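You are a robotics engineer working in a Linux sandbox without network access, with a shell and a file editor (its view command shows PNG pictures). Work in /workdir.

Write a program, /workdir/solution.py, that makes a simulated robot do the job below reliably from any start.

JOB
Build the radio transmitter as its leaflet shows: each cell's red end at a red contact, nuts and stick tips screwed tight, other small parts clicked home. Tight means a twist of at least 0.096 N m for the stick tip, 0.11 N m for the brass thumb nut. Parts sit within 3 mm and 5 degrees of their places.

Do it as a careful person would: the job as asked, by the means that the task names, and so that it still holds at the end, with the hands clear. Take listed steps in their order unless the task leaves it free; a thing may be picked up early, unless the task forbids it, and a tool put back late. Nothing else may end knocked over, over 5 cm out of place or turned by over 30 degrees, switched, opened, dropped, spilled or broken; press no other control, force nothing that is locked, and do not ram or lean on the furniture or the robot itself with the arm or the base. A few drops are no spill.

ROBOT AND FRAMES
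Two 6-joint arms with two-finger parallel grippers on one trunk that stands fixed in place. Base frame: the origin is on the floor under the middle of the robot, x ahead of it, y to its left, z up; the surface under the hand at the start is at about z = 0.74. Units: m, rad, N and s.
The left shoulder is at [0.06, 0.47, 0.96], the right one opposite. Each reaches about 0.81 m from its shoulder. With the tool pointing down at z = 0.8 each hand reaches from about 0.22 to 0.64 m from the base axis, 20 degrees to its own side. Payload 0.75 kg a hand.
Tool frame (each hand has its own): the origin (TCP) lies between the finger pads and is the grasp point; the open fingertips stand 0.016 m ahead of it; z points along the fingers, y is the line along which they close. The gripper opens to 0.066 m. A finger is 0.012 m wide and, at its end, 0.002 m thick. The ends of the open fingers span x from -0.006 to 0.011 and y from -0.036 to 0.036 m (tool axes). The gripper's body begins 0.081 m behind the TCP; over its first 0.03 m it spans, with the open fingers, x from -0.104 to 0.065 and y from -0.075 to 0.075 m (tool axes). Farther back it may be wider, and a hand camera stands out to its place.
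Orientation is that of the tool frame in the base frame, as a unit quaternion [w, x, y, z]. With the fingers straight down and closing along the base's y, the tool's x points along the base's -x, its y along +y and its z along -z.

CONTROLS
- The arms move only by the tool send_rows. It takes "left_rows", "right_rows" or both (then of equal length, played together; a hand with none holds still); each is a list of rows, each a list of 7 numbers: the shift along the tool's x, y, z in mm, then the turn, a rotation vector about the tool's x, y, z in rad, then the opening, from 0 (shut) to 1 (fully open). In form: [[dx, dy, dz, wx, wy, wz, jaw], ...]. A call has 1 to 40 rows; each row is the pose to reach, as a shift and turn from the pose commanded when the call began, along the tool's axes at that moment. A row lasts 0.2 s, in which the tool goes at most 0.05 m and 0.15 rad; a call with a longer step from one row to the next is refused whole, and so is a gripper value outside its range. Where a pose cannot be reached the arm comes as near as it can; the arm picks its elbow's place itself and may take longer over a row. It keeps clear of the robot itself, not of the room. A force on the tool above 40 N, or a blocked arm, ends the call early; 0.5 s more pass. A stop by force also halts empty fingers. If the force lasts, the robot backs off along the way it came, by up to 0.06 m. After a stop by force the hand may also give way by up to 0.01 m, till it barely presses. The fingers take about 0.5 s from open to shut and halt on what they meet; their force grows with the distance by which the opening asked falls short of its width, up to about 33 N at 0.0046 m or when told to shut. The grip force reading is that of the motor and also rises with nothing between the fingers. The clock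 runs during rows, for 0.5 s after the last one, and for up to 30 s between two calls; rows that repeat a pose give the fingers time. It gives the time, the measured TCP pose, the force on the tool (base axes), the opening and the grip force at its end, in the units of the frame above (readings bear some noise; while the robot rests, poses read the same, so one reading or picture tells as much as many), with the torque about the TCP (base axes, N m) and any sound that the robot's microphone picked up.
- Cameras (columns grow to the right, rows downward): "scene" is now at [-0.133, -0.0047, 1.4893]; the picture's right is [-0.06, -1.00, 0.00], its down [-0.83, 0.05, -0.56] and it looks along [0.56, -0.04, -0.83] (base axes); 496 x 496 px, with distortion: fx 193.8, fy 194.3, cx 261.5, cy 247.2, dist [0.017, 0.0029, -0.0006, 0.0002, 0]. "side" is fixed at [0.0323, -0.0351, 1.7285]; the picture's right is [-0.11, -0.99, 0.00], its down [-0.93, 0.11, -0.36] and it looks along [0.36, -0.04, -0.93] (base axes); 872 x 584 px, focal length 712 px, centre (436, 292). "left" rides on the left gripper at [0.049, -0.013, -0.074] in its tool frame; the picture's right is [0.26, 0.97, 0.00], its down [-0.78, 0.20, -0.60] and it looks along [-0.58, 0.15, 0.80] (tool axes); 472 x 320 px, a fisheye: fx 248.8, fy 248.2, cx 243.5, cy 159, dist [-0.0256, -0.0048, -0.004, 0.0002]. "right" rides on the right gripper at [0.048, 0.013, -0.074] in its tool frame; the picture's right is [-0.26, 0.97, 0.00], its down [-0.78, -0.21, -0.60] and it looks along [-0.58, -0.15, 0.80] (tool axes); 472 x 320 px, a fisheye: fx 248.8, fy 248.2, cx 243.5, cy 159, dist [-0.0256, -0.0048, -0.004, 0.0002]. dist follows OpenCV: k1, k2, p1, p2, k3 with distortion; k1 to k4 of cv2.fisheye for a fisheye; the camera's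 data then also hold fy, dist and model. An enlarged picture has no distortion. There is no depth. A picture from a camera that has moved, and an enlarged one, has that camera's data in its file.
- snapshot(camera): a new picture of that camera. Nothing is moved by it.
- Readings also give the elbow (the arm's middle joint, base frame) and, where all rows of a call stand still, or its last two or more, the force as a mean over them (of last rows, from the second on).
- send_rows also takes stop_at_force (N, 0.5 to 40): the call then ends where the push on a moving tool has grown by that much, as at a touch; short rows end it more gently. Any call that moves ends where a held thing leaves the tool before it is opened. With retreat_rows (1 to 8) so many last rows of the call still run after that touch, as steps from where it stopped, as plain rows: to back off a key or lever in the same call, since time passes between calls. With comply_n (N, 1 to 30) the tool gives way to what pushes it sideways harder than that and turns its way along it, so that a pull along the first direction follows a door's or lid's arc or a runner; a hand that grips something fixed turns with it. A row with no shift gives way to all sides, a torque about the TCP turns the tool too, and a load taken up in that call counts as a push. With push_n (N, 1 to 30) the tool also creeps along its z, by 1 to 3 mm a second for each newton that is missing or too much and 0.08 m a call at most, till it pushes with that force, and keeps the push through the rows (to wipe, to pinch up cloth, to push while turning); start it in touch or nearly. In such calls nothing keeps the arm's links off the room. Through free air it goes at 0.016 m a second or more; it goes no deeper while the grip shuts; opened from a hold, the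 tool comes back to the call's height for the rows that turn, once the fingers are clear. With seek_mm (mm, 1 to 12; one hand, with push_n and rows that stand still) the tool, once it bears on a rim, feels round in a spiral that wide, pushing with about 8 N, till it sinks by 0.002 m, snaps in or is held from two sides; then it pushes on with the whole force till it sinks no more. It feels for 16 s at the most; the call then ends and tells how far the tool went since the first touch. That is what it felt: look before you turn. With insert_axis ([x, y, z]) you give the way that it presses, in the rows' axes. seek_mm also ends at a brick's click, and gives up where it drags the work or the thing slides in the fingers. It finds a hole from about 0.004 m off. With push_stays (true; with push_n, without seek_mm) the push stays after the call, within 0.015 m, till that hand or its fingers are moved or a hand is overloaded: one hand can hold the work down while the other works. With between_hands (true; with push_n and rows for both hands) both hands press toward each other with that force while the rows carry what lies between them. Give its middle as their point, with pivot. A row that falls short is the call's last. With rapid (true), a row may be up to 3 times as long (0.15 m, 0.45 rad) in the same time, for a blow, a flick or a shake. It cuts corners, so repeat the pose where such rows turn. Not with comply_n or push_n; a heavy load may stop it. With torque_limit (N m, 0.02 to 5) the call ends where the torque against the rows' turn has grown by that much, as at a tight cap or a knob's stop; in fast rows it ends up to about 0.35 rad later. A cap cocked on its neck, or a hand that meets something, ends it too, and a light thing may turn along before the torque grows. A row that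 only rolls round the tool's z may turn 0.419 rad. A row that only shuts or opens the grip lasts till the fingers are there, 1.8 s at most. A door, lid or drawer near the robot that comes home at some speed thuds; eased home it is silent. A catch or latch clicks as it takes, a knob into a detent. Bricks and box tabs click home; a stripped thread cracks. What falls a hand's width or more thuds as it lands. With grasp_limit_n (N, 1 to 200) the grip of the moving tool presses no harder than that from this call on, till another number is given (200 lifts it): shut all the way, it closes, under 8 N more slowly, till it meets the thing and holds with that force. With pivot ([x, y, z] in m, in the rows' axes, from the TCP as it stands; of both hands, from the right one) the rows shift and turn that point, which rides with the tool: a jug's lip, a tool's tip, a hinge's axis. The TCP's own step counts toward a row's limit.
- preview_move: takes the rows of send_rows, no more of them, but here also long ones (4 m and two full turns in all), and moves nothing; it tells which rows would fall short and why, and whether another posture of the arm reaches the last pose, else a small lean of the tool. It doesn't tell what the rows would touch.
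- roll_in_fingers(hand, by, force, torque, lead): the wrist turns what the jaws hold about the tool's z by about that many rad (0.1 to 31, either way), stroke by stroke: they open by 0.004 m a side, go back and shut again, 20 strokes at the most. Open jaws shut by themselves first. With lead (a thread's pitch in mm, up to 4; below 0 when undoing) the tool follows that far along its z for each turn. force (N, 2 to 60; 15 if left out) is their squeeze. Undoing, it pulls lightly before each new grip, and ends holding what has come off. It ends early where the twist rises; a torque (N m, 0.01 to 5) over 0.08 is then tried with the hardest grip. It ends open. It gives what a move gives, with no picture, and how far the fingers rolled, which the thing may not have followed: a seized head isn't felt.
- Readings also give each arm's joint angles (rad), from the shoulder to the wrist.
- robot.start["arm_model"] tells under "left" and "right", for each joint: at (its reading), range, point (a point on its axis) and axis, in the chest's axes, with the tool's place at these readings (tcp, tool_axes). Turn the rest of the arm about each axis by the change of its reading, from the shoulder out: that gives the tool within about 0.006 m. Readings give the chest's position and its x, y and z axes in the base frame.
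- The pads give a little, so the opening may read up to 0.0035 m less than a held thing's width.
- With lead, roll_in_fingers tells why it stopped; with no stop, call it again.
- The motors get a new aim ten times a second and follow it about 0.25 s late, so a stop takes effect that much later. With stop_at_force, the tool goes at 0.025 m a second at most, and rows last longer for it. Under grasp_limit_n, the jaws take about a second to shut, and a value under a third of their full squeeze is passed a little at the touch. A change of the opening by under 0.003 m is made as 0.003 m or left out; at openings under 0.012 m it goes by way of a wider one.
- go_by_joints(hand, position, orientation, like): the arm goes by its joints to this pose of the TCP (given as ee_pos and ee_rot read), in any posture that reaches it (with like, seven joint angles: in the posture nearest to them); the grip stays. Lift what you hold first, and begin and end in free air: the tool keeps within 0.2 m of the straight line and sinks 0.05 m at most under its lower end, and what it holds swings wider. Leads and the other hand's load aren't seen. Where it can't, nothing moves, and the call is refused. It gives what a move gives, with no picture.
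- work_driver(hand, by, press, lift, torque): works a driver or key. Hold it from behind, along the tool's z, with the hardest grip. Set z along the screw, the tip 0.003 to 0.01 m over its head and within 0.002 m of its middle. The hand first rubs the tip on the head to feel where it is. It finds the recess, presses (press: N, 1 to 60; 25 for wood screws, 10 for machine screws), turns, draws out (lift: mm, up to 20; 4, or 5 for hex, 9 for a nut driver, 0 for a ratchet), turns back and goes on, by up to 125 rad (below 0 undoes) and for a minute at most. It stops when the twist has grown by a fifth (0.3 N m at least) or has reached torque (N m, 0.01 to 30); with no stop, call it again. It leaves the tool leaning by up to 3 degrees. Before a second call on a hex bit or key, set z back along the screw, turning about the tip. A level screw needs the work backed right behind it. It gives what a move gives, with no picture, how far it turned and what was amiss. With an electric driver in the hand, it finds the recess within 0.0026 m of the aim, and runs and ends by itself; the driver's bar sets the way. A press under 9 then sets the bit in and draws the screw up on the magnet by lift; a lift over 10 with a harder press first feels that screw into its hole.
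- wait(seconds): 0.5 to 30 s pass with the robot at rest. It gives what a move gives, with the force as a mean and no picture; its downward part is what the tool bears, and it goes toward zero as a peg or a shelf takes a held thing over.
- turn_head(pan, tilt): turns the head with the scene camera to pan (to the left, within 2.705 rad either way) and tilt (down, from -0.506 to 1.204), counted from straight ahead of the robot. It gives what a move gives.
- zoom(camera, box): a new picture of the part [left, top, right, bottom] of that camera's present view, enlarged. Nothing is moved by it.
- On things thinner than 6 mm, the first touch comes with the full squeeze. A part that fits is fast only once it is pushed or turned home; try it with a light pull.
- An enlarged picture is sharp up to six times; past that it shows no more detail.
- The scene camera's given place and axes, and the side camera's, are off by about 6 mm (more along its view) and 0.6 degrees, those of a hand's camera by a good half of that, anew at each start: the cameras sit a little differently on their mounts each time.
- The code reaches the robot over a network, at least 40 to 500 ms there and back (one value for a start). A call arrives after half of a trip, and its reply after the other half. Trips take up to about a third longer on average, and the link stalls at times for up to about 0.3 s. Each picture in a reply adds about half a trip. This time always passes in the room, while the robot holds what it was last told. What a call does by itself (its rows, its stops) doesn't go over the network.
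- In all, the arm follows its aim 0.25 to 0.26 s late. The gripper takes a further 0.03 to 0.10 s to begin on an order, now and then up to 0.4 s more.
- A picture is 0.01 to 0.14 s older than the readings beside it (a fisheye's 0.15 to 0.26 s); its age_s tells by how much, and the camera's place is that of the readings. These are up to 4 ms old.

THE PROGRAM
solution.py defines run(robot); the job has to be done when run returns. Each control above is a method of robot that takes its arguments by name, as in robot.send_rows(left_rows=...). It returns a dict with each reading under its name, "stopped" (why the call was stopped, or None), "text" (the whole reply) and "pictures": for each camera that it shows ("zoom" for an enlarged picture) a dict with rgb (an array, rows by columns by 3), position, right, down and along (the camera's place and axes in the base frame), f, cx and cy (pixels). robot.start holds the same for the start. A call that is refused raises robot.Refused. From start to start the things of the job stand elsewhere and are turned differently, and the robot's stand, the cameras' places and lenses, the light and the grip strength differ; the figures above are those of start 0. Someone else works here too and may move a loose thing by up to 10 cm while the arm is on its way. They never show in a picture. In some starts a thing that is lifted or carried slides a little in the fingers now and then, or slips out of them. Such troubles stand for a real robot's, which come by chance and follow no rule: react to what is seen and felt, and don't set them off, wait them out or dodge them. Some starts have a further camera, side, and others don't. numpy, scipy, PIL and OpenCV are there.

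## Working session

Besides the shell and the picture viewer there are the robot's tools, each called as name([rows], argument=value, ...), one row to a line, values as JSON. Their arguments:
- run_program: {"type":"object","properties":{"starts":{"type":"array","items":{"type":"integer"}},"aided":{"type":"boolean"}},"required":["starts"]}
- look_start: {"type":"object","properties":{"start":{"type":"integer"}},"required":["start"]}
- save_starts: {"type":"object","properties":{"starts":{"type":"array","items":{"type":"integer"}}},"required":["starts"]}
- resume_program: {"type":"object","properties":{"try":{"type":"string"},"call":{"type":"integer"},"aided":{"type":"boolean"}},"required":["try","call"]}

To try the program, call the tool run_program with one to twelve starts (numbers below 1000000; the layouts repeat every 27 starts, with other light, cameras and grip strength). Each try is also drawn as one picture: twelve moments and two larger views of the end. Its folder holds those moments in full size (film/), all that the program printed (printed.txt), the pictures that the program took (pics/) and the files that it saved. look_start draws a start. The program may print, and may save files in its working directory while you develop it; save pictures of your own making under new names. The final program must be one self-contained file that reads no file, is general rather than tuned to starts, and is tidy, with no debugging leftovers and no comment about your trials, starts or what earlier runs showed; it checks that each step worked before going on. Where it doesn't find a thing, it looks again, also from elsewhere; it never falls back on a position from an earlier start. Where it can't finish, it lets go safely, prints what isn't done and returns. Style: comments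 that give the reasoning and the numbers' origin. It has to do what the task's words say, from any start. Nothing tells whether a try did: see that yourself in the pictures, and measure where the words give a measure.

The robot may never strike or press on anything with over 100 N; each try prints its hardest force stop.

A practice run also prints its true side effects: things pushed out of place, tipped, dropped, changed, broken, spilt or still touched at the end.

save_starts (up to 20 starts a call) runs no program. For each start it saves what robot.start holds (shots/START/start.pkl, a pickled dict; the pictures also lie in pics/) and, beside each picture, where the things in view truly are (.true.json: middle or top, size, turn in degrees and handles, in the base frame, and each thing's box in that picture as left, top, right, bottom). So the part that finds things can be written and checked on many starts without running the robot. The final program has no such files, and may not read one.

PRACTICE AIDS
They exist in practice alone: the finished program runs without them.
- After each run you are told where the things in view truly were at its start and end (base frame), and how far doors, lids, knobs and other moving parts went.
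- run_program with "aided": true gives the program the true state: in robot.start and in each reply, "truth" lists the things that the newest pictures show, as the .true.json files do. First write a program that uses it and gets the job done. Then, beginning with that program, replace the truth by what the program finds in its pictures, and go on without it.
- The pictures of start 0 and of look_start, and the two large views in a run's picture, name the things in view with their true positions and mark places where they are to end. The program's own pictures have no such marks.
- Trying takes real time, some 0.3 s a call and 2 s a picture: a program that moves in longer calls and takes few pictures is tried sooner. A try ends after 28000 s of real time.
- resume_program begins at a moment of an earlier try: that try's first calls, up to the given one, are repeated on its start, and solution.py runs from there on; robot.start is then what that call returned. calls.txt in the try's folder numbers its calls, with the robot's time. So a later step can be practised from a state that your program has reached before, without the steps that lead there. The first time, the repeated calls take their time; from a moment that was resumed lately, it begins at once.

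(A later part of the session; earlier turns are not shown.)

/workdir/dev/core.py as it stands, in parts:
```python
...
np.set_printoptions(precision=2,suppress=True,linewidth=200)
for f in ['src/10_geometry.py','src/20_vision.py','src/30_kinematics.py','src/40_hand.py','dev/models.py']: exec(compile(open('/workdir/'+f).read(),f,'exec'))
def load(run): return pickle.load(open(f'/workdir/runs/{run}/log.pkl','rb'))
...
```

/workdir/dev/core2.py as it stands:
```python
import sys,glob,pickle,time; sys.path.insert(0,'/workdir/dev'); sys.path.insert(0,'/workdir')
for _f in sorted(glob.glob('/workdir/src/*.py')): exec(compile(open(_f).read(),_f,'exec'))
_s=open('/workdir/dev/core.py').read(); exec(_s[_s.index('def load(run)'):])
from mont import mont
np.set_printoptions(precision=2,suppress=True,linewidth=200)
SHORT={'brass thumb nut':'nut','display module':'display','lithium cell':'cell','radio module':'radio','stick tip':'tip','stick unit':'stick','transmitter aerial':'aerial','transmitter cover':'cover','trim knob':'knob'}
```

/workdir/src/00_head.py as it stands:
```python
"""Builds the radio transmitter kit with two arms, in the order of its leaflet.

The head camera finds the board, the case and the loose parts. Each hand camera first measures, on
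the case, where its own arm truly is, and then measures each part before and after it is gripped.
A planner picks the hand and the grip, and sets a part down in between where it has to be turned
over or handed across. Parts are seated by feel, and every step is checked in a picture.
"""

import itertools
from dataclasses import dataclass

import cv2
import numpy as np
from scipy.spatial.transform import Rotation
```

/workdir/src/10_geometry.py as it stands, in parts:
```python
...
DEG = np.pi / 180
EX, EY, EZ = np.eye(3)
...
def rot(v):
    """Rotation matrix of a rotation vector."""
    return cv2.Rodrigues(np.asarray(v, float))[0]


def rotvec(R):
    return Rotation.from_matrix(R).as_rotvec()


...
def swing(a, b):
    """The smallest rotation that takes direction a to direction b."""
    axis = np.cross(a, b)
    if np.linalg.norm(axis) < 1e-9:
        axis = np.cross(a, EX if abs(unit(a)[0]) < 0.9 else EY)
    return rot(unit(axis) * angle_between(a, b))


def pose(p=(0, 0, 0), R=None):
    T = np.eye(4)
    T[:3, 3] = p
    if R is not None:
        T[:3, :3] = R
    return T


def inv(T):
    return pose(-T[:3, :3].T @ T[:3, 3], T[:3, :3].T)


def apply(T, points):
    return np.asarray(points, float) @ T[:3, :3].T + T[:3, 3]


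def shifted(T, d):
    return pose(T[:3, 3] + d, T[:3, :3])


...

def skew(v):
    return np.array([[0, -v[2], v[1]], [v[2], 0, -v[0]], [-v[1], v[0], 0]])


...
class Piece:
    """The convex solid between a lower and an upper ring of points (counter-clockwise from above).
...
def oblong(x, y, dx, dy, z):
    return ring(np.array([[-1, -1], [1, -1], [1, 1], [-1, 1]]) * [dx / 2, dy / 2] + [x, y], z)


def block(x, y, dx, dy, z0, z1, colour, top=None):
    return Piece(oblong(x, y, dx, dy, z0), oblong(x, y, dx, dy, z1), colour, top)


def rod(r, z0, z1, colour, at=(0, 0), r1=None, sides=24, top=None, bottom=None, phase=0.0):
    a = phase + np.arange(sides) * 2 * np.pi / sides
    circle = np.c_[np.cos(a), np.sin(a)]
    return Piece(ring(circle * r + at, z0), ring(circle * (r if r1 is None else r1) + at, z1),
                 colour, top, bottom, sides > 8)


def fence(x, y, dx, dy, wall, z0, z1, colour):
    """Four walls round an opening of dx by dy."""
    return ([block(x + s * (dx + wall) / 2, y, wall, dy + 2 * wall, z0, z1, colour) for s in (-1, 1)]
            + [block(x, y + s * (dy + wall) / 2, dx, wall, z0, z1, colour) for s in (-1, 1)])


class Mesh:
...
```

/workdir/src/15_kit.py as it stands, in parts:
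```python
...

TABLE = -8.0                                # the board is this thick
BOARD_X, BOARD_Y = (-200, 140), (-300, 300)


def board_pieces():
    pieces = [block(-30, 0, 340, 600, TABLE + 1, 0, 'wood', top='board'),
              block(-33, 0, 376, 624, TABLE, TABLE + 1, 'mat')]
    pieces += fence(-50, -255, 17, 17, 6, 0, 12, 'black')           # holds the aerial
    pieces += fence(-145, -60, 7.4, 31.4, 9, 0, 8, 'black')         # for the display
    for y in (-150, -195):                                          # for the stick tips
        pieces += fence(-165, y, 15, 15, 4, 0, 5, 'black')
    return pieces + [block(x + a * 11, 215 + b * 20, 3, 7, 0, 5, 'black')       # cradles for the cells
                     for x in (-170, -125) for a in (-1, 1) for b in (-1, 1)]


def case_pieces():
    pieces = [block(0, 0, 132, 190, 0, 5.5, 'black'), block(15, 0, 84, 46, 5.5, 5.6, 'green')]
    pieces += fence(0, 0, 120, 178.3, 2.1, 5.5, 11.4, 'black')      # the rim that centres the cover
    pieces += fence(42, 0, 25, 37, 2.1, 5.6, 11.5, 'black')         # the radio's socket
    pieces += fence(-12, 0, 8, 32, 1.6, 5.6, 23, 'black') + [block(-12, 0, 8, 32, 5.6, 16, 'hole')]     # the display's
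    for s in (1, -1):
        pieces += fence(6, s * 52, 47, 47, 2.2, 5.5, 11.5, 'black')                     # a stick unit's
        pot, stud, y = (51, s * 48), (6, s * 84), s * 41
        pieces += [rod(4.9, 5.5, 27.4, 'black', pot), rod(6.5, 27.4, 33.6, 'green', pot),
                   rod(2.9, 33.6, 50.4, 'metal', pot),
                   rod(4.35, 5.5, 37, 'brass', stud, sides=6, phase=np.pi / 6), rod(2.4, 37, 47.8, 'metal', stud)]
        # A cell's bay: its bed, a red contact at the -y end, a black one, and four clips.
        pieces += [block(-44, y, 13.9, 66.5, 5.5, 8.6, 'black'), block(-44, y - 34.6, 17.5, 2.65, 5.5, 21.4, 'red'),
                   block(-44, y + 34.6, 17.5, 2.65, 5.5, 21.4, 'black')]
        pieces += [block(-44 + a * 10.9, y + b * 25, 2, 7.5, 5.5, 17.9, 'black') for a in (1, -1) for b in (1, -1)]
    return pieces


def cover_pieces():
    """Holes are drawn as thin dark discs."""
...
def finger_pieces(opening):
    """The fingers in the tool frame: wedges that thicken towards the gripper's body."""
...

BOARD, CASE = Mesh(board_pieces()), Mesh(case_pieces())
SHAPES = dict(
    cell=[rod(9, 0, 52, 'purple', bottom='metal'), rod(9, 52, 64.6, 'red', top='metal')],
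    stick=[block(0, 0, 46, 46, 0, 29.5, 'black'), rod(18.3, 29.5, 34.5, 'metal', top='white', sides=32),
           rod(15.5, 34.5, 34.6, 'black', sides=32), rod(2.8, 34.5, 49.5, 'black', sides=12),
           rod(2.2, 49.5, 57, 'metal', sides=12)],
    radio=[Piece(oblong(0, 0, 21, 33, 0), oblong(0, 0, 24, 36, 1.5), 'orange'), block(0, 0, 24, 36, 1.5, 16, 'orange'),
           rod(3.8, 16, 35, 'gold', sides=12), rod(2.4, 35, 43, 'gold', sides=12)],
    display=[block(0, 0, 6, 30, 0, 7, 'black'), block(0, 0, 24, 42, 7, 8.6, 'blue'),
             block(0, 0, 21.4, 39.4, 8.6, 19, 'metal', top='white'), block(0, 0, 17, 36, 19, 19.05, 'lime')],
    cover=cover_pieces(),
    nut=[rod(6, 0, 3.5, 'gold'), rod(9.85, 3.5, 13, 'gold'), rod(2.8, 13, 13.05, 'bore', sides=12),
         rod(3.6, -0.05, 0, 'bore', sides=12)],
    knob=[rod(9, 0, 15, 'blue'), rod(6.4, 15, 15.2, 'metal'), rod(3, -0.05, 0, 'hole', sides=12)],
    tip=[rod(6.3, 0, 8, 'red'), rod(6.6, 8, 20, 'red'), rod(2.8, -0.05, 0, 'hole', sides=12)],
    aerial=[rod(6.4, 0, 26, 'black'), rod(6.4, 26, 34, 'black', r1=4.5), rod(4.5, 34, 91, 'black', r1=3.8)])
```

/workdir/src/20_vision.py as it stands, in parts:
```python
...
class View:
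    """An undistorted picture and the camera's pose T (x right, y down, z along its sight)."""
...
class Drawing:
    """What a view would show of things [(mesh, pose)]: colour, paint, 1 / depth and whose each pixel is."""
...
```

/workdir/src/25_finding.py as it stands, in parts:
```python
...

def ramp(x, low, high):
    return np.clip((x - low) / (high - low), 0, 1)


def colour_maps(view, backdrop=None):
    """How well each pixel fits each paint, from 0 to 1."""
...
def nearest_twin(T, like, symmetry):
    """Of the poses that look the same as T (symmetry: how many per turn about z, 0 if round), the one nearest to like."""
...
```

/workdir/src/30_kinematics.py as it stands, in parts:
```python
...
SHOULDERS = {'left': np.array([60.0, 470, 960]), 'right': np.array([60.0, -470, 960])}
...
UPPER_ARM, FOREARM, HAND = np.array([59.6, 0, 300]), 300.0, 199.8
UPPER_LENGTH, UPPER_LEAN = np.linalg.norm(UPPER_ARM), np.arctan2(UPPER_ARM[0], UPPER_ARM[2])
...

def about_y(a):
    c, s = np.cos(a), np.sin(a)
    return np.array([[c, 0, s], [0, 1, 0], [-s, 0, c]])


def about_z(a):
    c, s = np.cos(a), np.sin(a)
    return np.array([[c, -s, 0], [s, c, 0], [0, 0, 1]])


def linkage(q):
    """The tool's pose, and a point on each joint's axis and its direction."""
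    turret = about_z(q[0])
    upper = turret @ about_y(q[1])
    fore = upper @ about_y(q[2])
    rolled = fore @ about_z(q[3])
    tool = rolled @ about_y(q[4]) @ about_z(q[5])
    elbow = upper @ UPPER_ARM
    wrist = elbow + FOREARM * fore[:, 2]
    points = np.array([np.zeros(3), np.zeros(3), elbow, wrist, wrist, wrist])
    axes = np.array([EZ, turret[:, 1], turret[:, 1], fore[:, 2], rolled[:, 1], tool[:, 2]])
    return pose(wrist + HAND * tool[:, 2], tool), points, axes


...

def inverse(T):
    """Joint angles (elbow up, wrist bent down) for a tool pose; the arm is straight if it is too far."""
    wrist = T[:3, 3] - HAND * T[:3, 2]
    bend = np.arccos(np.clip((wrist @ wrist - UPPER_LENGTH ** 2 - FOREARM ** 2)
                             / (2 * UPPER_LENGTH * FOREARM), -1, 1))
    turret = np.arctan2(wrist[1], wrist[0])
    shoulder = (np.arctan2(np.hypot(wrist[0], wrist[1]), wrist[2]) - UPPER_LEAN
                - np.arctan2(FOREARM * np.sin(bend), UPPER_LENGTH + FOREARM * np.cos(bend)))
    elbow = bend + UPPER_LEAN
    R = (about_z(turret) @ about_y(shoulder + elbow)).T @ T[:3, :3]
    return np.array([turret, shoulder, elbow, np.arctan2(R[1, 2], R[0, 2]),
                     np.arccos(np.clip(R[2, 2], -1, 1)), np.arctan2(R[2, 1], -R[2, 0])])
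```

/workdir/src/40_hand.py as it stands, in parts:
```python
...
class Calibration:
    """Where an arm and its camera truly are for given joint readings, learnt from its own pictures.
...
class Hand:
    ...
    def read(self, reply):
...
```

```bash
cd /workdir && cat > /tmp/a.py <<'E'
import json,glob,collections,numpy as np
att=collections.defaultdict(collections.Counter); oth=collections.defaultdict(list)
for s in range(27):
    T={}
    for f in glob.glob(f'shots/{s}/pics/*.true.json'):
        d=json.load(open(f))
        for t in (d if isinstance(d,list) else d['things']): T[(t['name'],tuple(t['centre']))]=t
    off={3:(100,0),21:(50,-50),24:(50,-50),26:(0,-50)}.get(s,(0,0)); b=np.array([485+off[0],-20+off[1],748])
    for t in T.values():
        c=np.array(t['centre'])*1000-b; z=np.array(t['foot_top_z'])*1000-748
        if any(k in t['name'] for k in('radio','display','stick','nut','knob','aerial','cell')): att[t['name']][(t['tilt'],int(round(z[0])),int(round(z[1])))]+=1
        else: oth[t['name']].append([*c,*z,t['yaw'],*(1000*np.array(t['size']))])
for k,v in att.items(): print(k,dict(v))
for k,v in oth.items(): v=np.array(v); print(k,len(v),v.min(0).round(0),v.max(0).round(0))
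E
python3 /tmp/a.py; sed -n '/class Spy/,$p' dev/core.py | tail -22
```

```text
stick unit {(0, 0, 57): 51, (17, -8, 61): 1, (15, -8, 59): 1, (15, -8, 61): 1}
lithium cell {(0, 0, 18): 49, (133, -4, 22): 1, (22, -3, 21): 1, (15, -8, 26): 1, (158, -11, 13): 1, (14, -8, 25): 1}
stick tip {(90, -2, 14): 7, (0, 0, 20): 15, (90, 0, 13): 26, (66, -10, 14): 1, (90, -10, 6): 3, (90, 0, 14): 1, (57, -10, 16): 1}
trim knob {(0, 0, 15): 47, (90, -12, 13): 1, (90, -10, 11): 3, (31, -10, 16): 1, (0, -8, 7): 2}
brass thumb nut {(0, 0, 13): 49, (20, -11, 11): 1, (22, -10, 11): 1, (22, -11, 11): 1, (180, -8, 5): 1, (90, -12, 16): 1}
display module {(48, -13, 25): 1, (0, 0, 19): 25, (0, -8, 11): 1}
radio module {(90, 0, 24): 23, (0, -8, 35): 1, (89, -8, 28): 1, (79, -8, 29): 1, (97, -11, 25): 1}
transmitter aerial {(0, 0, 92): 27}
transmitter cover 27 [-13. 187.  25.   0.  50.   0. 190. 132.  50.] [ 38. 225.  25.   0.  50. 180. 190. 132.  50.]
grey project board 19 [-30.   0.   2.  -8.  12. -90. 600. 340.  20.] [-30.   0.   2.  -8.  12. -90. 600. 340.  20.]
transmitter case 18 [  0.   0.  25.   0.  51. -90. 190. 132.  51.] [  0.   0.  25.   0.  51. -90. 190. 132.  51.]
folded club t-shirt 17 [ -55. -448.    2.  -10.   14.  -91.  215.  244.   21.] [ -47. -443.   23.   13.   33.  -89.  215.  244.   21.]
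class Spy:
    """robot wrapper that logs"""
    def __init__(s,robot): s.robot=robot; s.start=robot.start; s.Refused=robot.Refused; s.log=[]; s.truth=robot.start.get('truth')
    def __getattr__(s,name):
        def f(**k):
            r=getattr(s.robot,name)(**k); s.log.append(dict(name=name,k=k,r={a:b for a,b in r.items() if a!='pictures'}))
            if r.get('truth'): s.truth=r['truth']
            return r
        return f
def tool_R(yaw,tilt=0,roll=0): return about_z(yaw*DEG)@about_y(-tilt*DEG)@rot([roll*DEG,0,0])@np.diag([-1.,1,-1])
def true_bench(start):
    aer=[t for t in start['truth'] if t['name']=='transmitter aerial'][0]
    return pose(np.round(np.array(aer['centre'])*1000)-[435,-275,794]+[485,-20,748])
def vdump(v): return dict(rgb=v.rgb,f=v.f,cx=v.centre[0],cy=v.centre[1],T=v.T.copy())
def vload(d): return View(d['rgb'],d['f'],d['cx'],d['cy'],d['T'].copy())
def view_pose(hand,target,dist,yaw,tilt,roll=0,lean=0.3):
    R=tool_R(yaw,tilt,roll); M=pose((0,0,0),R)@hand.model.mount
    return pose(target-dist*(M[:3,:3]@unit([0,-lean,1]))-M[:3,3],R)
def okpose(hand,T,zmin=65):
    q=hand.model.joints(T)
    low=apply(T,[[-104,25,-81],[-104,-25,-81],[65,25,-70],[65,-25,-70],[0,75,-81],[0,-75,-81],[0,36,16],[0,-36,16]])
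    return np.all(q>JOINT_LOW+0.1) and np.all(q<JOINT_HIGH-0.1) and q[2]>0.5 and q[4]>0.3 and low[:,2].min()>zmin and low[:,0].max()<140
```

```bash
cd /workdir && python3 -c "
import cv2,numpy as np,os
ims=[]
for s in (3,17,21,26,8,12):
    f=f'shots/{s}/pics/000_scene.png'; im=cv2.imread(f)[100:330,110:420]; im=cv2.resize(im,None,fx=1.5,fy=1.5,interpolation=cv2.INTER_CUBIC); cv2.putText(im,str(s),(5,20),0,0.7,(0,0,255),2); ims.append(im)
cv2.imwrite('/tmp/m.png',np.vstack([np.hstack(ims[:3]),np.hstack(ims[3:])]))"
```

```text
(no output)
```

View /tmp/m.png

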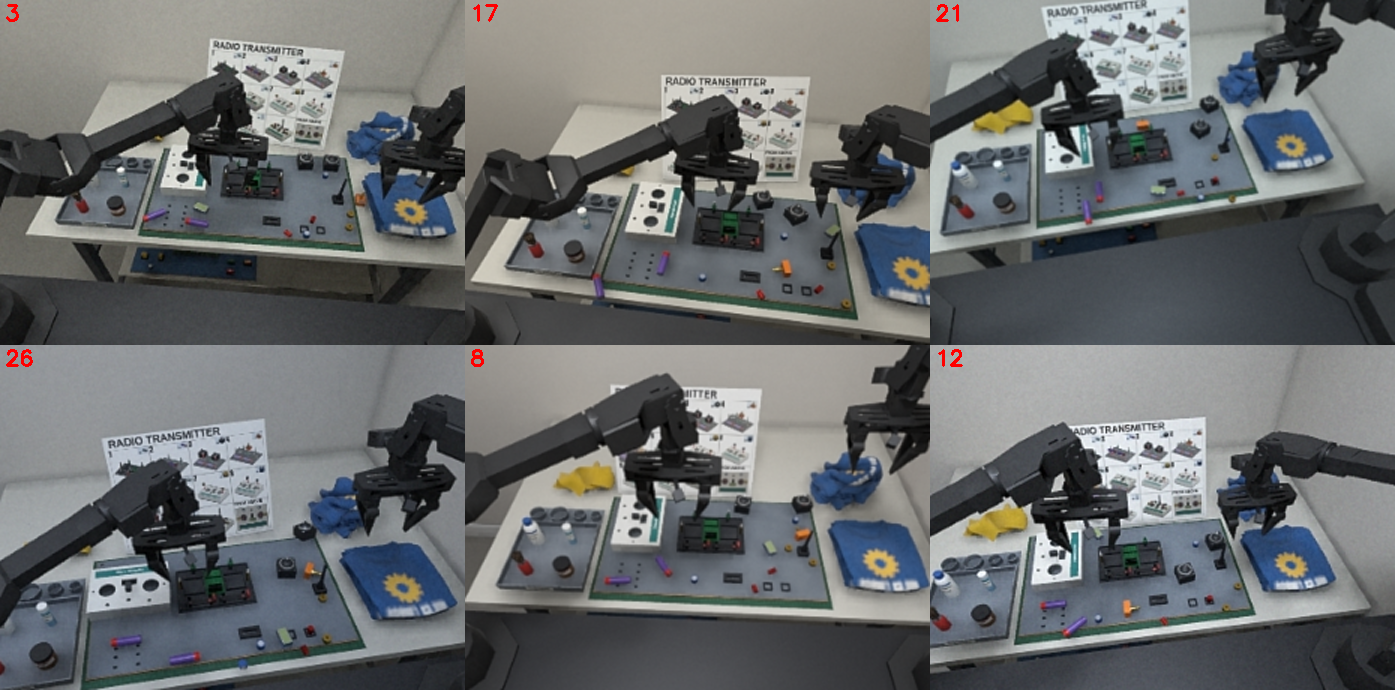

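```bash
cd /workdir && python3 - <<'E'
import re
s=open('src/15_kit.py').read()
a=s.index("TABLE = -8.0"); b=s.index("def case_pieces")
s=s[:a]+'''TABLE = -8.0                                # the board is this thick
BOARD_X, BOARD_Y = (-200, 138), (-299, 299)


def board_pieces():
    pieces = [block(-31.8, 0, 337.2, 597.6, TABLE + 1, 0, 'wood', top='board'),
              block(-35.5, 0, 369, 619.2, TABLE, TABLE + 1, 'mat')]
    pieces += fence(-50, -255, 17, 17, 6, 0, 12, 'black')           # holds the aerial
    pieces += fence(-145, -60, 7.4, 31.4, 9.2, 0, 8.4, 'black')     # for the display
    for y in (-150, -195):                                          # for the stick tips
        pieces += fence(-165, y, 15, 15, 4, 0, 5, 'black')
    return pieces + [block(x + a * 11.9, 215 + b * 22.3, 3.8, 4.3, 0, 4.7, 'black')     # cradles for the cells
                     for x in (-170, -125) for a in (-1, 1) for b in (-1, 1)]


'''+s[b:]
a=s.index("BOARD, CASE = ")
s=s[:a]+'''BOARD, CASE = Mesh(board_pieces()), Mesh(case_pieces())
# Room kept for what stands round the board: the leaflet, the tray and its bottles, the shirts.
SURROUNDINGS = Mesh([block(265, 60, 200, 440, TABLE, 300, 'table'), block(-40, 522, 380, 400, TABLE, 22, 'table'),
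                     block(-40, 570, 380, 400, TABLE, 115, 'table'), block(-50, -535, 260, 400, TABLE, 35, 'table'),
                     block(220, -520, 280, 400, TABLE, 70, 'table')])
UPRIGHT, LYING, UPSIDE_DOWN = (0, 0), (0, 90), (0, 180)


@dataclass(eq=False)
class Kind:
    name: str
    pieces: list
    colour: str         # what it is told by
    symmetry: int       # in how many turns about z it looks and fits the same; 0 if it is round
    pinches: list       # places for the pads: (point, axis along which they close, width, price)
    rests: list         # attitudes that it keeps on the board, in degrees about x and about y
    rights: float       # from so many degrees it falls back upright; half of its tipping angle
    seats: list         # its places in the case
    entry: float        # how far above its seat it may first touch

    def __post_init__(self):
        self.mesh = Mesh(self.pieces)
        self.corners = np.unique(self.mesh.points.round(1), axis=0)
        self.middle = (self.corners.min(0) + self.corners.max(0)) / 2
        self.radius = np.linalg.norm(self.corners - self.middle, axis=1).max()


def pair(x, y, z, R=None):
    return [pose((x, y, z), R), pose((x, -y, z), R)]


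CELL = Kind('cell', [rod(9, 0, 52, 'purple', bottom='metal'), rod(9, 52, 64.6, 'red', top='metal')], 'purple', 0,
            [((0, 0, 32.3), EY, 18, 0)], [LYING], 0,
            [shifted(T, 32.3 * EY) for T in pair(-44, 41, 17.6, rot(90 * DEG * EX))], 12.8)    # red end towards -y
STICK = Kind('stick unit', [block(0, 0, 46, 46, 0, 29.5, 'black'), rod(18.3, 29.5, 34.5, 'metal', top='white', sides=32),
                            rod(15.5, 34.5, 34.6, 'black', sides=32), rod(2.8, 34.5, 49.5, 'black', sides=12),
                            rod(2.2, 49.5, 57, 'metal', sides=12)], 'black', 4,
             [((0, 0, 21), EY, 46, 0)], [UPRIGHT, LYING], 25, pair(6, 52, 5.5), 6)
RADIO = Kind('radio module', [Piece(oblong(0, 0, 21, 33, 0), oblong(0, 0, 24, 36, 1.5), 'orange'),
                              block(0, 0, 24, 36, 1.5, 16, 'orange'), rod(3.8, 16, 35, 'gold', sides=12),
                              rod(2.4, 35, 43, 'gold', sides=12)], 'orange', 2,
             [((0, 0, 10), EY, 36, 0), ((0, 0, 14), EY, 36, 0.2), ((0, 0, 10), EX, 24, 0), ((0, 0, 14), EX, 24, 0.2)],
             [UPRIGHT, LYING, (90, 0)], 22, [pose((42, 0, 5.5))], 6)
DISPLAY = Kind('display', [block(0, 0, 6, 30, 0, 7, 'black'), block(0, 0, 24, 42, 7, 8.6, 'blue'),
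                           block(0, 0, 21.4, 39.4, 8.6, 19, 'metal', top='white'),
                           block(0, 0, 17, 36, 19, 19.05, 'lime')], 'lime', 2,
               [((0, 0, 16), EX, 21.4, 0), ((0, 0, 16), EY, 39.4, 0)], [UPRIGHT, LYING, UPSIDE_DOWN], 0,
               [pose((-12, 0, 16))], 7)
COVER = Kind('cover', cover_pieces(), 'teal', 1, [((10, 0, 44), EX, 20, 0), ((10, 0, 44), EY, 12, 0.3)], [UPRIGHT], 0,
             [pose((0, 0, 5.5))], 14)
NUT = Kind('thumb nut', [rod(6, 0, 3.5, 'gold'), rod(9.85, 3.5, 13, 'gold'), rod(2.8, 13, 13.05, 'bore', sides=12),
                         rod(3.6, -0.05, 0, 'bore', sides=12)], 'gold', 0,
           [((0, 0, 8.5), EY, 19.7, 0)], [UPRIGHT, LYING, UPSIDE_DOWN], 20, pair(6, 84, 39.5), 8.3)
KNOB = Kind('trim knob', [rod(9, 0, 15, 'blue'), rod(6.4, 15, 15.2, 'metal'), rod(3, -0.05, 0, 'hole', sides=12)], 'blue', 0,
            [((0, 0, 8.5), EY, 18, 0)], [UPRIGHT, LYING, UPSIDE_DOWN], 25, pair(51, 48, 40.5), 10)
TIP = Kind('stick tip', [rod(6.3, 0, 8, 'red'), rod(6.6, 8, 20, 'red'), rod(2.8, -0.05, 0, 'hole', sides=12)], 'red', 0,
           [((0, 0, 13), EY, 13.2, 0)], [UPRIGHT, LYING, UPSIDE_DOWN], 15, pair(6, 52, 55), 7.5)
AERIAL = Kind('aerial', [rod(6.4, 0, 26, 'black'), rod(6.4, 26, 34, 'black', r1=4.5), rod(4.5, 34, 91, 'black', r1=3.8)],
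              'black', 0, [((0, 0, 20), EY, 12.8, 0), ((0, 0, 45), EY, 8.8, 0.8)], [LYING], 0, [pose((42, 0, 40.5))], 8)
LEAFLET = CELL, STICK, RADIO, DISPLAY, COVER, NUT, KNOB, TIP, AERIAL        # in the order of its steps
'''
open('src/15_kit.py','w').write(s)

s=open('src/30_kinematics.py').read()
a=s.index("def about_y"); b=s.index("def linkage")
s=s[:a]+s[b:]
a=s.index("def inverse")
s=s[:a]+'''def wrist_of(T):
    return T[..., :3, 3] - HAND * T[..., :3, 2]


def inverse(T):
    """Joint angles (elbow up, wrist bent down) for one tool pose or many; the arm is straight if it is too far."""
    x, y, z = np.moveaxis(wrist_of(T), -1, 0)
    bend = np.arccos(np.clip((x * x + y * y + z * z - UPPER_LENGTH ** 2 - FOREARM ** 2)
                             / (2 * UPPER_LENGTH * FOREARM), -1, 1))
    turret = np.arctan2(y, x)
    shoulder = (np.arctan2(np.hypot(x, y), z) - UPPER_LEAN
                - np.arctan2(FOREARM * np.sin(bend), UPPER_LENGTH + FOREARM * np.cos(bend)))
    elbow = bend + UPPER_LEAN
    R = about_y(-shoulder - elbow) @ about_z(-turret) @ T[..., :3, :3]
    return np.stack([turret, shoulder, elbow, np.arctan2(R[..., 1, 2], R[..., 0, 2]),
                     np.arccos(np.clip(R[..., 2, 2], -1, 1)), np.arctan2(R[..., 2, 1], -R[..., 2, 0])], -1)
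'''
open('src/30_kinematics.py','w').write(s)

s=open('src/10_geometry.py').read()
s=s.replace('''def rotvec(R):''','''def about_y(a):
    """The rotation matrix for an angle, or one for each of many."""
    c, s, R = np.cos(a), np.sin(a), np.zeros(np.shape(a) + (3, 3))
    R[..., 0, 0], R[..., 0, 2], R[..., 2, 0], R[..., 2, 2], R[..., 1, 1] = c, s, -s, c, 1
    return R


def about_z(a):
    c, s, R = np.cos(a), np.sin(a), np.zeros(np.shape(a) + (3, 3))
    R[..., 0, 0], R[..., 0, 1], R[..., 1, 0], R[..., 1, 1], R[..., 2, 2] = c, -s, s, c, 1
    return R


def rotvec(R):''')
s=s.replace('''def pose(p=(0, 0, 0), R=None):
    T = np.eye(4)
    T[:3, 3] = p
    if R is not None:
        T[:3, :3] = R
    return T
''','''def pose(p=(0, 0, 0), R=np.eye(3)):
    """A pose from a place and a rotation; many of either give many poses."""
    T = np.zeros(np.broadcast_shapes(np.shape(p)[:-1], R.shape[:-2]) + (4, 4))
    T[..., :3, :3], T[..., :3, 3], T[..., 3, 3] = R, p, 1
    return T
''')
s=s.replace('''def skew(v):''','''def ramp(x, low, high):
    return np.clip((x - low) / (high - low), 0, 1)


def skew(v):''')
open('src/10_geometry.py','w').write(s)
s=open('src/15_kit.py').read().replace("def pair(x, y, z, R=None)","def pair(x, y, z, R=np.eye(3))"); open('src/15_kit.py','w').write(s)
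s=open('src/25_finding.py').read().replace('''def ramp(x, low, high):
    return np.clip((x - low) / (high - low), 0, 1)


''',''); open('src/25_finding.py','w').write(s)
E
cat > src/50_planning.py <<'E'
# ----------------------------------------------------------------------------------------------
# Planning: every way to hold a part has a price at every place, infinite where the hand can't be.
# A price of 1 is about the risk of setting a part down and taking it up once more.
# ----------------------------------------------------------------------------------------------

MAX_REACH = 590.0       # of the wrist from the shoulder; the arm is straight, and wild, at 606


def skin(pieces, spacing, low=-np.inf, high=np.inf):
    """Points about spacing apart on the sides of some pieces, between two heights."""
    points = []
    for piece in pieces:
        for share in np.linspace(0, 1, int(np.ptp([piece.low[0, 2], piece.high[0, 2]]) / spacing) + 2):
            section = piece.low + share * (piece.high - piece.low)
            for a, b in zip(section, np.roll(section, -1, 0)):
                points.append(np.linspace(a, b, int(np.linalg.norm(b - a) / spacing) + 1, endpoint=False))
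    points = np.vstack(points)
    return points[(points[:, 2] >= low) & (points[:, 2] <= high)]


# The gripper's rail, motor housing, camera and wrist in the tool frame, as seen and as described.
BODY = skin([block(0, 0, 50, 150, -111, -81, 'black'), block(-64, 0, 80, 70, -140, -81, 'black'),
             block(45, 0, 40, 56, -111, -62, 'black'), block(0, 0, 90, 90, -245, -140, 'black')], 17)


@functools.cache
def hand_shape(opening):
    """Points on the hand in three groups, each with its margins: (sideways, above, price if it is less)."""
    fingers = finger_pieces(opening)
    return ((BODY, ((8, 4, np.inf), (16, 9, 0.3))),
            (skin(fingers, 8, high=-8), ((2, 2, np.inf), (4, 3, 0.4), (8, 5, 0.2))),
            (skin(fingers, 3, low=-8), ((1, 0.4, np.inf), (2, 1.5, 0.4), (4, 2.5, 0.25), (8, 0.4, 0.1))))


class Terrain:
    """The height of some things [(mesh, pose)] over every square mm of the table."""

    SKY = View(np.zeros((1120, 680, 3), np.uint8), 1e5, 340, 560, pose(1e5 * EZ, np.diag([1.0, -1, -1])))

    def __init__(self, things):
        nearness = Drawing(self.SKY, things).nearness.astype(float)
        self.widened = {0: np.where(nearness > 0, 1e5 - 1 / np.maximum(nearness, 1e-9), TABLE).astype(np.float32)}

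    def under(self, points, margin=0):
        """The greatest height within margin mm of each point."""
        if margin not in self.widened:
            disc = cv2.getStructuringElement(cv2.MORPH_ELLIPSE if margin <= 16 else cv2.MORPH_RECT, (2 * margin + 1,) * 2)
            self.widened[margin] = cv2.dilate(self.widened[0], disc)
        rows, columns = (560.5 - points[..., 1]).astype(np.int32), (340.5 + points[..., 0]).astype(np.int32)
        return self.widened[margin][np.clip(rows, 0, 1119), np.clip(columns, 0, 679)]

    def crowding(self, tools, shape):
        """The price of each tool pose for how near it brings a shape (as of hand_shape) to anything."""
        price = np.zeros(len(tools))
        for points, margins in shape:
            alive = np.flatnonzero(np.isfinite(price))
            for some in np.array_split(alive, len(alive) // 1000 + 1):
                T = tools[some].astype(np.float32)
                world = points.astype(np.float32) @ T[:, :3, :3].transpose(0, 2, 1) + T[:, None, :3, 3]
                for sideways, above, fine in margins:
                    price[some] += np.where((world[..., 2] - self.under(world, sideways)).min(1) < above, fine, 0)
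        return price


def awkwardness(hand, tools):
    """The price of each tool pose for the arm: stretched, folded, or with the wrist near a limit or straight."""
    own = inv(hand.model.base) @ tools
    q, wrist = inverse(own) - hand.model.x[:6], wrist_of(own)
    reach = np.linalg.norm(wrist, axis=-1)
    able = ((reach < MAX_REACH) & (np.hypot(wrist[..., 0], wrist[..., 1]) > 210) & (np.abs(q[..., 3]) < 2)
            & (q[..., 4] > 0.3) & (q[..., 4] < 2.1) & (np.abs(q[..., 5]) < 2.85))
    return np.where(able, ramp(reach, 550, MAX_REACH) ** 2 + 0.6 * ramp(q[..., 4], 0.65, 0.3)
                    + 0.3 * ramp(np.abs(q[..., 5]), 2.4, 2.85), np.inf)


def twins(kind, round_count):
    """The turns about its own z that leave a part looking the same."""
    count = kind.symmetry or round_count
    return pose(R=about_z(np.arange(count) * 2 * np.pi / count))


@dataclass
class Grips:
    """Poses G of the tool in a part's frame, each with the width between the pads and a price."""
    G: np.ndarray
    width: np.ndarray
    price: np.ndarray


@functools.cache
def grips_of(kind):
    """Each pinch from every side, both ways round, deep or with the very tips, if the hand clears the part itself."""
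    found = []
    slants = np.arange(-60, 61, 5) if kind.symmetry == 1 else np.arange(0, 181, 7.5)
    for (point, axis, width, price), slant, way, (depth, shallow) in itertools.product(
            kind.pinches, slants * DEG, (1, -1), ((11, 0), (13.3, 0.25))):
        along = rot(slant * axis) @ -EZ
        R = np.c_[np.cross(way * axis, along), way * axis, along]
        G = pose(point - R @ (PAD[0], 0, depth), R)
        points = apply(G, np.vstack([points for points, _ in hand_shape(width + 3)]))
        if not kind.mesh.contains(points).any():
            found.append((G, width, price + shallow))
    return Grips(*map(np.array, zip(*found)))


def holding_prices(hand, terrain, poses, grips):
    """The price of each grip (columns) on the part at each of the poses (rows).

    The hand comes straight down with the jaws 2.5 mm wider on each side, so the pads must be about upright.
    """
    upright = poses[:, 2, :3] @ grips.G[:, :3, 2].T
    askew = np.abs(poses[:, 2, :3] @ grips.G[:, :3, 1].T)
    rows, columns = np.nonzero((upright < -np.cos(56 * DEG)) & (askew < np.sin(50 * DEG)))
    tools = poses[rows] @ grips.G[columns]
    price = (awkwardness(hand, tools) + grips.price[columns] + 4 * askew[rows, columns] ** 2
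             + (np.arccos(-upright[rows, columns].clip(-1)) / (55 * DEG)) ** 3)
    for width in np.unique(grips.width):
        some = np.flatnonzero(np.isfinite(price) & (grips.width[columns] == width))
        price[some] += terrain.crowding(tools[some], hand_shape(round(width + 5)))
    prices = np.full(upright.shape, np.inf)
    prices[rows, columns] = price
    return prices


def free_spots(terrain, kind, near):
    """Places on the bare board with room for the part and the fingers, spread out, the roomiest first."""
    spots = np.array([(x, y, 0.0) for x in range(-180, 80, 10) for y in range(-270, 280, 10)] + [(*near[:2], 0)])
    room = np.zeros(len(spots))
    for margin in (0, 10, 20, 30, 45):
        size = int(0.8 * kind.radius + margin)
        room += ((terrain.under(spots, size) < 0.5) & (spots[:, 0] > BOARD_X[0] + min(size, 50))
                 & (np.abs(spots[:, 1]) < BOARD_Y[1] - min(size, 50)))
    chosen = []
    for k in np.argsort(-room + 1e-4 * np.abs(spots[:, 0] + 110)):
        if room[k] and len(chosen) < 10 and all(np.linalg.norm(spots[k] - spots[j]) > 55 for j in chosen):
            chosen.append(k)
    return spots[chosen], 0.12 * (5 - room[chosen])


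class Plan:
    """The cheapest way for a part to a seat, from any grip: at once, or by way of rests on the board."""

    def __init__(self, hands, terrain, kind, seat, near):
        self.hands, self.terrain, self.kind, self.near, self.grips = hands, terrain, kind, near, grips_of(kind)
        self.poses, self.worth = seat @ twins(kind, 36), np.zeros(kind.symmetry or 36)
        self.seats = len(self.poses)
        # Seating is the delicate step, so what is awkward there counts double.
        self.prices = {hand: 2 * holding_prices(hand, terrain, self.poses, self.grips) for hand in hands}

    def add_rests(self):
        """Take in the ways to set the part down on the board, and find what remains to be paid from each."""
        kind = self.kind
        if len(self.poses) > self.seats:
            return
        spots, tightness = free_spots(self.terrain, kind, self.near)
        # A part that is let go a little aslant falls upright, which saves the wrist that much of a turn.
        aslant = [(0, kind.rights), (0, -kind.rights)] if kind.rights else []
        if kind.symmetry == 2:
            aslant += [(b, a) for a, b in aslant]
        turns = Rotation.from_euler('xy', kind.rests + aslant, degrees=True).as_matrix()
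        rests = pose([-turn @ kind.middle * (1, 1, 0) - EZ * (kind.corners @ turn[2]).min() for turn in turns], turns)
        yaws = pose(R=about_z(np.arange(0, 360, 30) * DEG))
        poses = pose(spots)[:, None, None, None] @ yaws[:, None] @ rests[:, None, None] @ twins(kind, 2)
        shape, poses = poses.shape[:4], poses.reshape(-1, 4, 4)
        prices = {hand: holding_prices(hand, self.terrain, poses, self.grips) for hand in self.hands}
        worth = np.full(len(poses), np.inf)
        for _ in range(3):
            taking = np.min([(prices[hand] + np.minimum(self.prices[hand].min(0), (prices[hand] + worth[:, None]).min(0, initial=np.inf))
                              ).min(1) for hand in self.hands], axis=0).reshape(shape).min(3)
            # A part turns a little as it is let go, so a rest is only as good as its neighbours.
            taking = np.mean([np.minimum(np.roll(taking, k, 2), taking + 3) for k in (-1, 0, 0, 1)], axis=0) + 0 * taking.clip(0, 1)
            if not kind.symmetry:
                for k in np.flatnonzero(np.abs(turns[:, 2, 2]) > 0.999):
                    taking[:, k] = taking[:, k].min(1, keepdims=True)
            taking[:, len(kind.rests):] = taking[:, :1] + 0.15
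            worth = np.repeat(1 + taking + tightness[:, None, None], shape[3])
        self.poses, self.worth = np.vstack([self.poses, poses]), np.r_[self.worth, worth]
        self.prices = {hand: np.vstack([self.prices[hand], prices[hand]]) for hand in self.hands}

    def best_grip(self, T, rng):
        """For the part at T: the price of the whole way, the hand, the tool's pose and the grip's width."""
        if not self.kind.symmetry:
            T = nearest_twin(T, pose(R=swing(EZ, T[:3, 2]) @ about_z(np.arctan2(T[1, 2], T[0, 2]))), 0)
        poses = T @ twins(self.kind, 36)
        taking = np.array([holding_prices(hand, self.terrain, poses, self.grips) for hand in self.hands])
        # A little chance among grips that are about as good keeps a failure from repeating itself.
        taking += 0.25 * rng.random(taking.shape)
        for more in (self.add_rests, None):
            total = taking + np.array([(self.prices[hand] + self.worth[:, None]).min(0) for hand in self.hands])[:, None]
            if more and total.min() > taking.min() + min(prices.min() for prices in self.prices.values()) + 1.2:
                more()
        side, twin, grip = np.unravel_index(total.argmin(), total.shape)
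        return total.min(), self.hands[side], poses[twin] @ self.grips.G[grip], self.grips.width[grip]

    def best_release(self, hand, G, width):
        """For the part as it is held: the price of the rest of the way, its next pose, and whether that is the seat."""
        held = Grips(G[None], np.array([width]), np.zeros(1))
        for more in (self.add_rests, None):
            total = holding_prices(hand, self.terrain, self.poses, held)[:, 0]
            total[:self.seats] *= 2
            total += self.worth
            if more and total.min() > min(prices.min() for prices in self.prices.values()) + 2:
                more()
        return total.min(), self.poses[total.argmin()], total.argmin() < self.seats
E
python3 - <<'E'
s=open('/workdir/src/00_head.py').read().replace("import itertools","import functools\nimport itertools"); open('/workdir/src/00_head.py','w').write(s)
s=open('/workdir/src/10_geometry.py').read()
s+='''
    def contains(self, points):
        outside = points @ self.normals.T > self.levels
        starts = np.cumsum([0] + [len(piece.low) + 2 for piece in self.pieces[:-1]])
        return ~np.logical_or.reduceat(outside, starts, axis=1).all(1)
'''
open('/workdir/src/10_geometry.py','w').write(s)
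E
cat > /tmp/plan_test.py <<'E'
exec(open('/workdir/dev/core2.py').read())
import json
K={'lithium cell':CELL,'stick unit':STICK,'radio module':RADIO,'display module':DISPLAY,'transmitter cover':COVER,'brass thumb nut':NUT,'trim knob':KNOB,'stick tip':TIP,'transmitter aerial':AERIAL}
class FH:
    def __init__(s,side,b): s.side=side; s.model=Calibration(side,pose(SHOULDERS[side]-b))
def layout(s):
    T={}
    for f in glob.glob(f'/workdir/shots/{s}/pics/*.true.json'):
        d=json.load(open(f))
        for t in (d if isinstance(d,list) else d['things']): T[(t['name'],tuple(t['centre']))]=t
    off={3:(100,0),21:(50,-50),24:(50,-50),26:(0,-50)}.get(s,(0,0)); b=np.array([485+off[0],-20+off[1],748.]); P=[]
    for t in T.values():
        if t['name'] not in K: continue
        k=K[t['name']]; c=np.array(t['centre'])*1000-b; y=t['yaw']*DEG
        if k is CELL: R=about_z(y)@about_y(np.pi/2)
        elif k is RADIO: R=about_z(y-np.pi/2)@about_y(np.pi/2 if t['tilt']>45 else 0)
        elif k is DISPLAY: R=about_z(y-np.pi/2)@about_y(t['tilt']*DEG)
        elif k is COVER: R=about_z(y+np.pi/2)
        else: R=about_z(y)@about_y(t['tilt']*DEG)
        P.append([k,pose(c-R@k.middle,R)])
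    return b,P
def tilt(T): return np.arccos(-T[2,2])/DEG
if __name__=='__main__':
  rng=np.random.default_rng(0)
  for s in map(int,sys.argv[1:]):
    b,P=layout(s); H=[FH(k,b) for k in('left','right')]; done=[]; out=[]; t0=time.time()
    case={3:pose((-45,0,0),about_z(20*DEG)),21:pose((-35,28,0),about_z(10*DEG)),24:pose((-35,28,0),about_z(10*DEG))}.get(s,np.eye(4))
    for k in LEAFLET:
        for seat in k.seats:
            p=min([p for p in P if p[0] is k],key=lambda p:-p[1][1,3]*np.sign(seat[1,3] if k is not CELL else 1),default=None)
            if p is None: continue
            P=[q for q in P if q is not p]
            ter=Terrain([(BOARD,np.eye(4)),(SURROUNDINGS,np.eye(4)),(CASE,case)]+[(q[0].mesh,q[1]) for q in P+done])
            pl=Plan(H,ter,k,case@seat,p[1][:3,3]); T=p[1]; txt=k.name.split()[-1]
            for i in range(4):
                c,h,tool,w=pl.best_grip(T,rng)
                if i==0: txt+=' %.1f'%c
                if not np.isfinite(c): break
                G=inv(T)@tool; c2,T2,final=pl.best_release(h,G,w); txt+=' %s%d>%d'%(h.side[0],tilt(tool),tilt(T2@G))
                if final: break
                T=T2
                if 0.8<T[2,2]<0.999: T=pose(T[:3,3]*[1,1,0],swing(T[:3,2],EZ)@T[:3,:3])
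            out.append(txt); done.append([k,case@seat])
    print(s,'%.0fs'%(time.time()-t0),' | '.join(out))
E
python3 /tmp/plan_test.py 0 1 3
```

```text
0 18s cell 1.1 l7>7 | cell 1.8 r17>17 | unit 2.7 r14>14 l22>22 | unit 1.5 r22>22 | module 6.3 r30>37 r29>29 | display 1.5 r32>14 r22>22 | cover 1.7 l40>40 | nut 1.7 r0>0 l7>7 | nut 0.3 r7>7 | knob inf | knob 0.7 r22>22 | tip 3.5 r37>37 l22>22 | tip 0.5 r14>14 | aerial 0.8 r29>29
1 20s cell 1.2 l12>7 | cell 1.7 r19>0 | unit 3.8 r37>12 l22>22 | unit 1.3 r29>29 | module 7.2 r14>15 l37>30 r29>29 | display 0.4 r22>22 | cover 1.7 l40>40 | nut 1.8 r7>7 l7>7 | nut 0.3 r7>7 | knob 2.7 r29>29 l29>29 | knob 0.7 r22>22 | tip 1.4 r29>29 | tip 3.2 r22>52 r15>15 | aerial 0.8 r29>29
3 8s cell 1.7 l22>22 | cell 3.5 l14>15 r14>17 | unit inf | unit inf | module inf | display 2.4 l29>29 | cover 2.1 l40>40 | nut 3.0 r37>37 | nut 1.1 r22>22 | knob 4.3 r45>45 | knob 3.5 r29>29 | tip 3.9 r37>52 | tip 3.4 r37>52 | aerial 2.3 r37>37
```

```bash
cd /workdir && cat > /tmp/b.py <<'E'
__name__='x'; exec(open('/tmp/plan_test.py').read())
for s in (0,3,21,24):
    b,P=layout(s); print(s,[(k.name.split()[-1],apply(T,k.middle)[:2].round().astype(int).tolist(),int(np.arctan2(T[1,0],T[0,0])/DEG)) for k,T in P if apply(T,k.middle)[0]>0])
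b,P=layout(1); H=[FH(k,b) for k in('left','right')]
done=[]
for k in LEAFLET:
  for seat in k.seats:
    ter=Terrain([(BOARD,np.eye(4)),(SURROUNDINGS,np.eye(4)),(CASE,np.eye(4))]+done)
    pl=Plan(H,ter,k,seat,np.zeros(3)); done.append((k.mesh,seat)); txt=''
    for h in H:
        pr=pl.prices[h]; i,j=np.unravel_index(pr.argmin(),pr.shape); T=pl.poses[i]@pl.grips.G[j]
        txt+=' | %s %.1f tilt %d w%d n%d awk %.1f'%(h.side,pr.min(),tilt(T),pl.grips.width[j],np.isfinite(pr.min(0)).sum(),awkwardness(h,T[None])[0])
        if k in(RADIO,DISPLAY):
            for pts,ms in hand_shape(round(pl.grips.width[j]+5)):
                w=apply(T,pts); txt+=str([int((w[:,2]-ter.under(w,m[0])).min()) for m in ms])
    print(k.name,len(pl.grips.G),txt)
print([len(p) for p,_ in hand_shape(20)])
E
python3 /tmp/b.py
```

```text
0 [('unit', [11, -253], -136), ('unit', [81, -192], -177), ('cover', [25, 205], 90), ('knob', [99, 66], 93), ('knob', [42, -136], -172), ('module', [102, -84], -130)]
3 [('unit', [95, -165], -85), ('unit', [95, -247], -94), ('cover', [25, 205], 90), ('knob', [46, -227], -14)]
21 [('unit', [33, -201], 116), ('unit', [136, -258], -69), ('cover', [25, 205], 90), ('module', [97, -28], -4)]
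24 [('unit', [73, -136], 98), ('unit', [135, -270], 46), ('cover', [25, 205], 90), ('knob', [18, -215], 24)]
cell 100  | left 0.8 tilt 7 w18 n34 awk 0.2 | right 1.2 tilt 22 w18 n26 awk 0.0
cell 100  | left 1.9 tilt 24 w18 n17 awk 0.1 | right 0.5 tilt 7 w18 n39 awk 0.0
stick unit 100  | left 0.8 tilt 37 w46 n21 awk 0.0 | right 2.9 tilt 45 w46 n8 awk 0.1
stick unit 100  | left inf tilt 0 w46 n0 awk inf | right 0.8 tilt 37 w46 n25 awk 0.0
radio module 400  | left inf tilt 0 w36 n0 awk inf[48, -192][4, 4, -10][-1, -1, -4, -18] | right 3.5 tilt 29 w24 n2 awk 0.6[6, 4][8, 8, -1][2, 2, 2, 2]
display 200  | left 0.5 tilt 29 w21 n15 awk 0.1[57, 42][11, 11, 5][13, 8, 4, 0] | right 0.1 tilt 22 w21 n24 awk 0.0[43, 43][20, 20, 14][14, 8, 5, 1]
cover 198  | left 0.9 tilt 40 w20 n46 awk 0.1 | right 0.3 tilt 29 w20 n67 awk 0.0
thumb nut 100  | left 0.5 tilt 7 w19 n28 awk 0.2 | right 2.5 tilt 37 w19 n16 awk 0.5
thumb nut 100  | left 4.3 tilt 52 w19 n4 awk 0.7 | right 0.0 tilt 7 w19 n32 awk 0.0
trim knob 100  | left 0.6 tilt 29 w18 n20 awk 0.0 | right 1.8 tilt 37 w18 n15 awk 0.2
trim knob 100  | left 3.5 tilt 45 w18 n3 awk 0.6 | right 0.3 tilt 22 w18 n24 awk 0.0
stick tip 100  | left 0.3 tilt 22 w13 n26 awk 0.0 | right 0.7 tilt 29 w13 n20 awk 0.1
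stick tip 100  | left 1.4 tilt 37 w13 n14 awk 0.3 | right 0.2 tilt 14 w13 n32 awk 0.0
aerial 200  | left 0.7 tilt 37 w12 n32 awk 0.1 | right 0.3 tilt 29 w12 n40 awk 0.0
[420, 396, 312]
```

```bash
cd /workdir && python3 - <<'E'
s=open('src/15_kit.py').read()
s=s.replace("""[((0, 0, 10), EY, 36, 0), ((0, 0, 14), EY, 36, 0.2), ((0, 0, 10), EX, 24, 0), ((0, 0, 14), EX, 24, 0.2)],
""","""[((0, 0, 11), EY, 36, 0), ((0, 0, 11), EX, 24, 0)]
             + [((0, 0, 25), about_z(a * DEG) @ EY, 7.6, 0.2) for a in (0, 45, 90, 135)],
""")
open('src/15_kit.py','w').write(s)
E
cat > /tmp/b.py <<'E'
__name__='x'; exec(open('/tmp/plan_test.py').read())
b,P=layout(3); H=[FH(k,b) for k in('left','right')]
print([(k.name.split()[-1],apply(T,k.middle)[:2].round().astype(int).tolist(),int(np.arctan2(T[1,0],T[0,0])/DEG)) for k,T in P])
case=pose((-45,0,0),about_z(20*DEG))
for p in P:
  if p[0] in(STICK,RADIO):
    ter=Terrain([(BOARD,np.eye(4)),(SURROUNDINGS,np.eye(4)),(CASE,case)]+[(q[0].mesh,q[1]) for q in P if q is not p and q[0] is not CELL])
    pl=Plan(H,ter,p[0],case@p[0].seats[0],p[1][:3,3]); pl.add_rests()
    print(p[0].name,[(pl.prices[h][:pl.seats].min(),holding_prices(h,ter,p[1]@twins(p[0],36),pl.grips).min()) for h in H],np.sort(pl.worth[pl.seats:])[:3],np.isnan(pl.worth).sum())
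print(free_spots(ter,STICK,np.zeros(3)))
E
python3 /tmp/b.py
```

```text
[('unit', [95, -165], -85), ('unit', [95, -247], -94), ('cover', [25, 205], 90), ('cell', [-173, 149], 81), ('tip', [-187, -104], -110), ('knob', [-186, -154], -180), ('nut', [-152, -273], -91), ('cell', [-157, 274], 124), ('tip', [-133, -175], 155), ('knob', [46, -227], -14), ('nut', [-105, -284], 93), ('display', [-122, 144], 158), ('module', [-42, -322], 85), ('aerial', [-50, -255], -90)]
stick unit [(np.float64(0.9245679939894814), np.float64(inf)), (np.float64(inf), np.float64(0.5239994015538374))] [inf inf inf] 0
stick unit [(np.float64(0.9245679939894814), np.float64(inf)), (np.float64(inf), np.float64(0.21220785621066404))] [5.97 5.97 5.97] 0
radio module [(np.float64(2.4174795240832387), np.float64(inf)), (np.float64(1.9733113005965721), np.float64(0.5525356874530428))] [3.67 3.67 3.67] 0
(array([[ -60., -170.,    0.],
       [   0., -160.,    0.],
       [  60.,   80.,    0.],
       [-110., -220.,    0.],
       [   0., -240.,    0.],
       [  70.,   20.,    0.]]), array([0.24, 0.24, 0.36, 0.48, 0.48, 0.48]))
```

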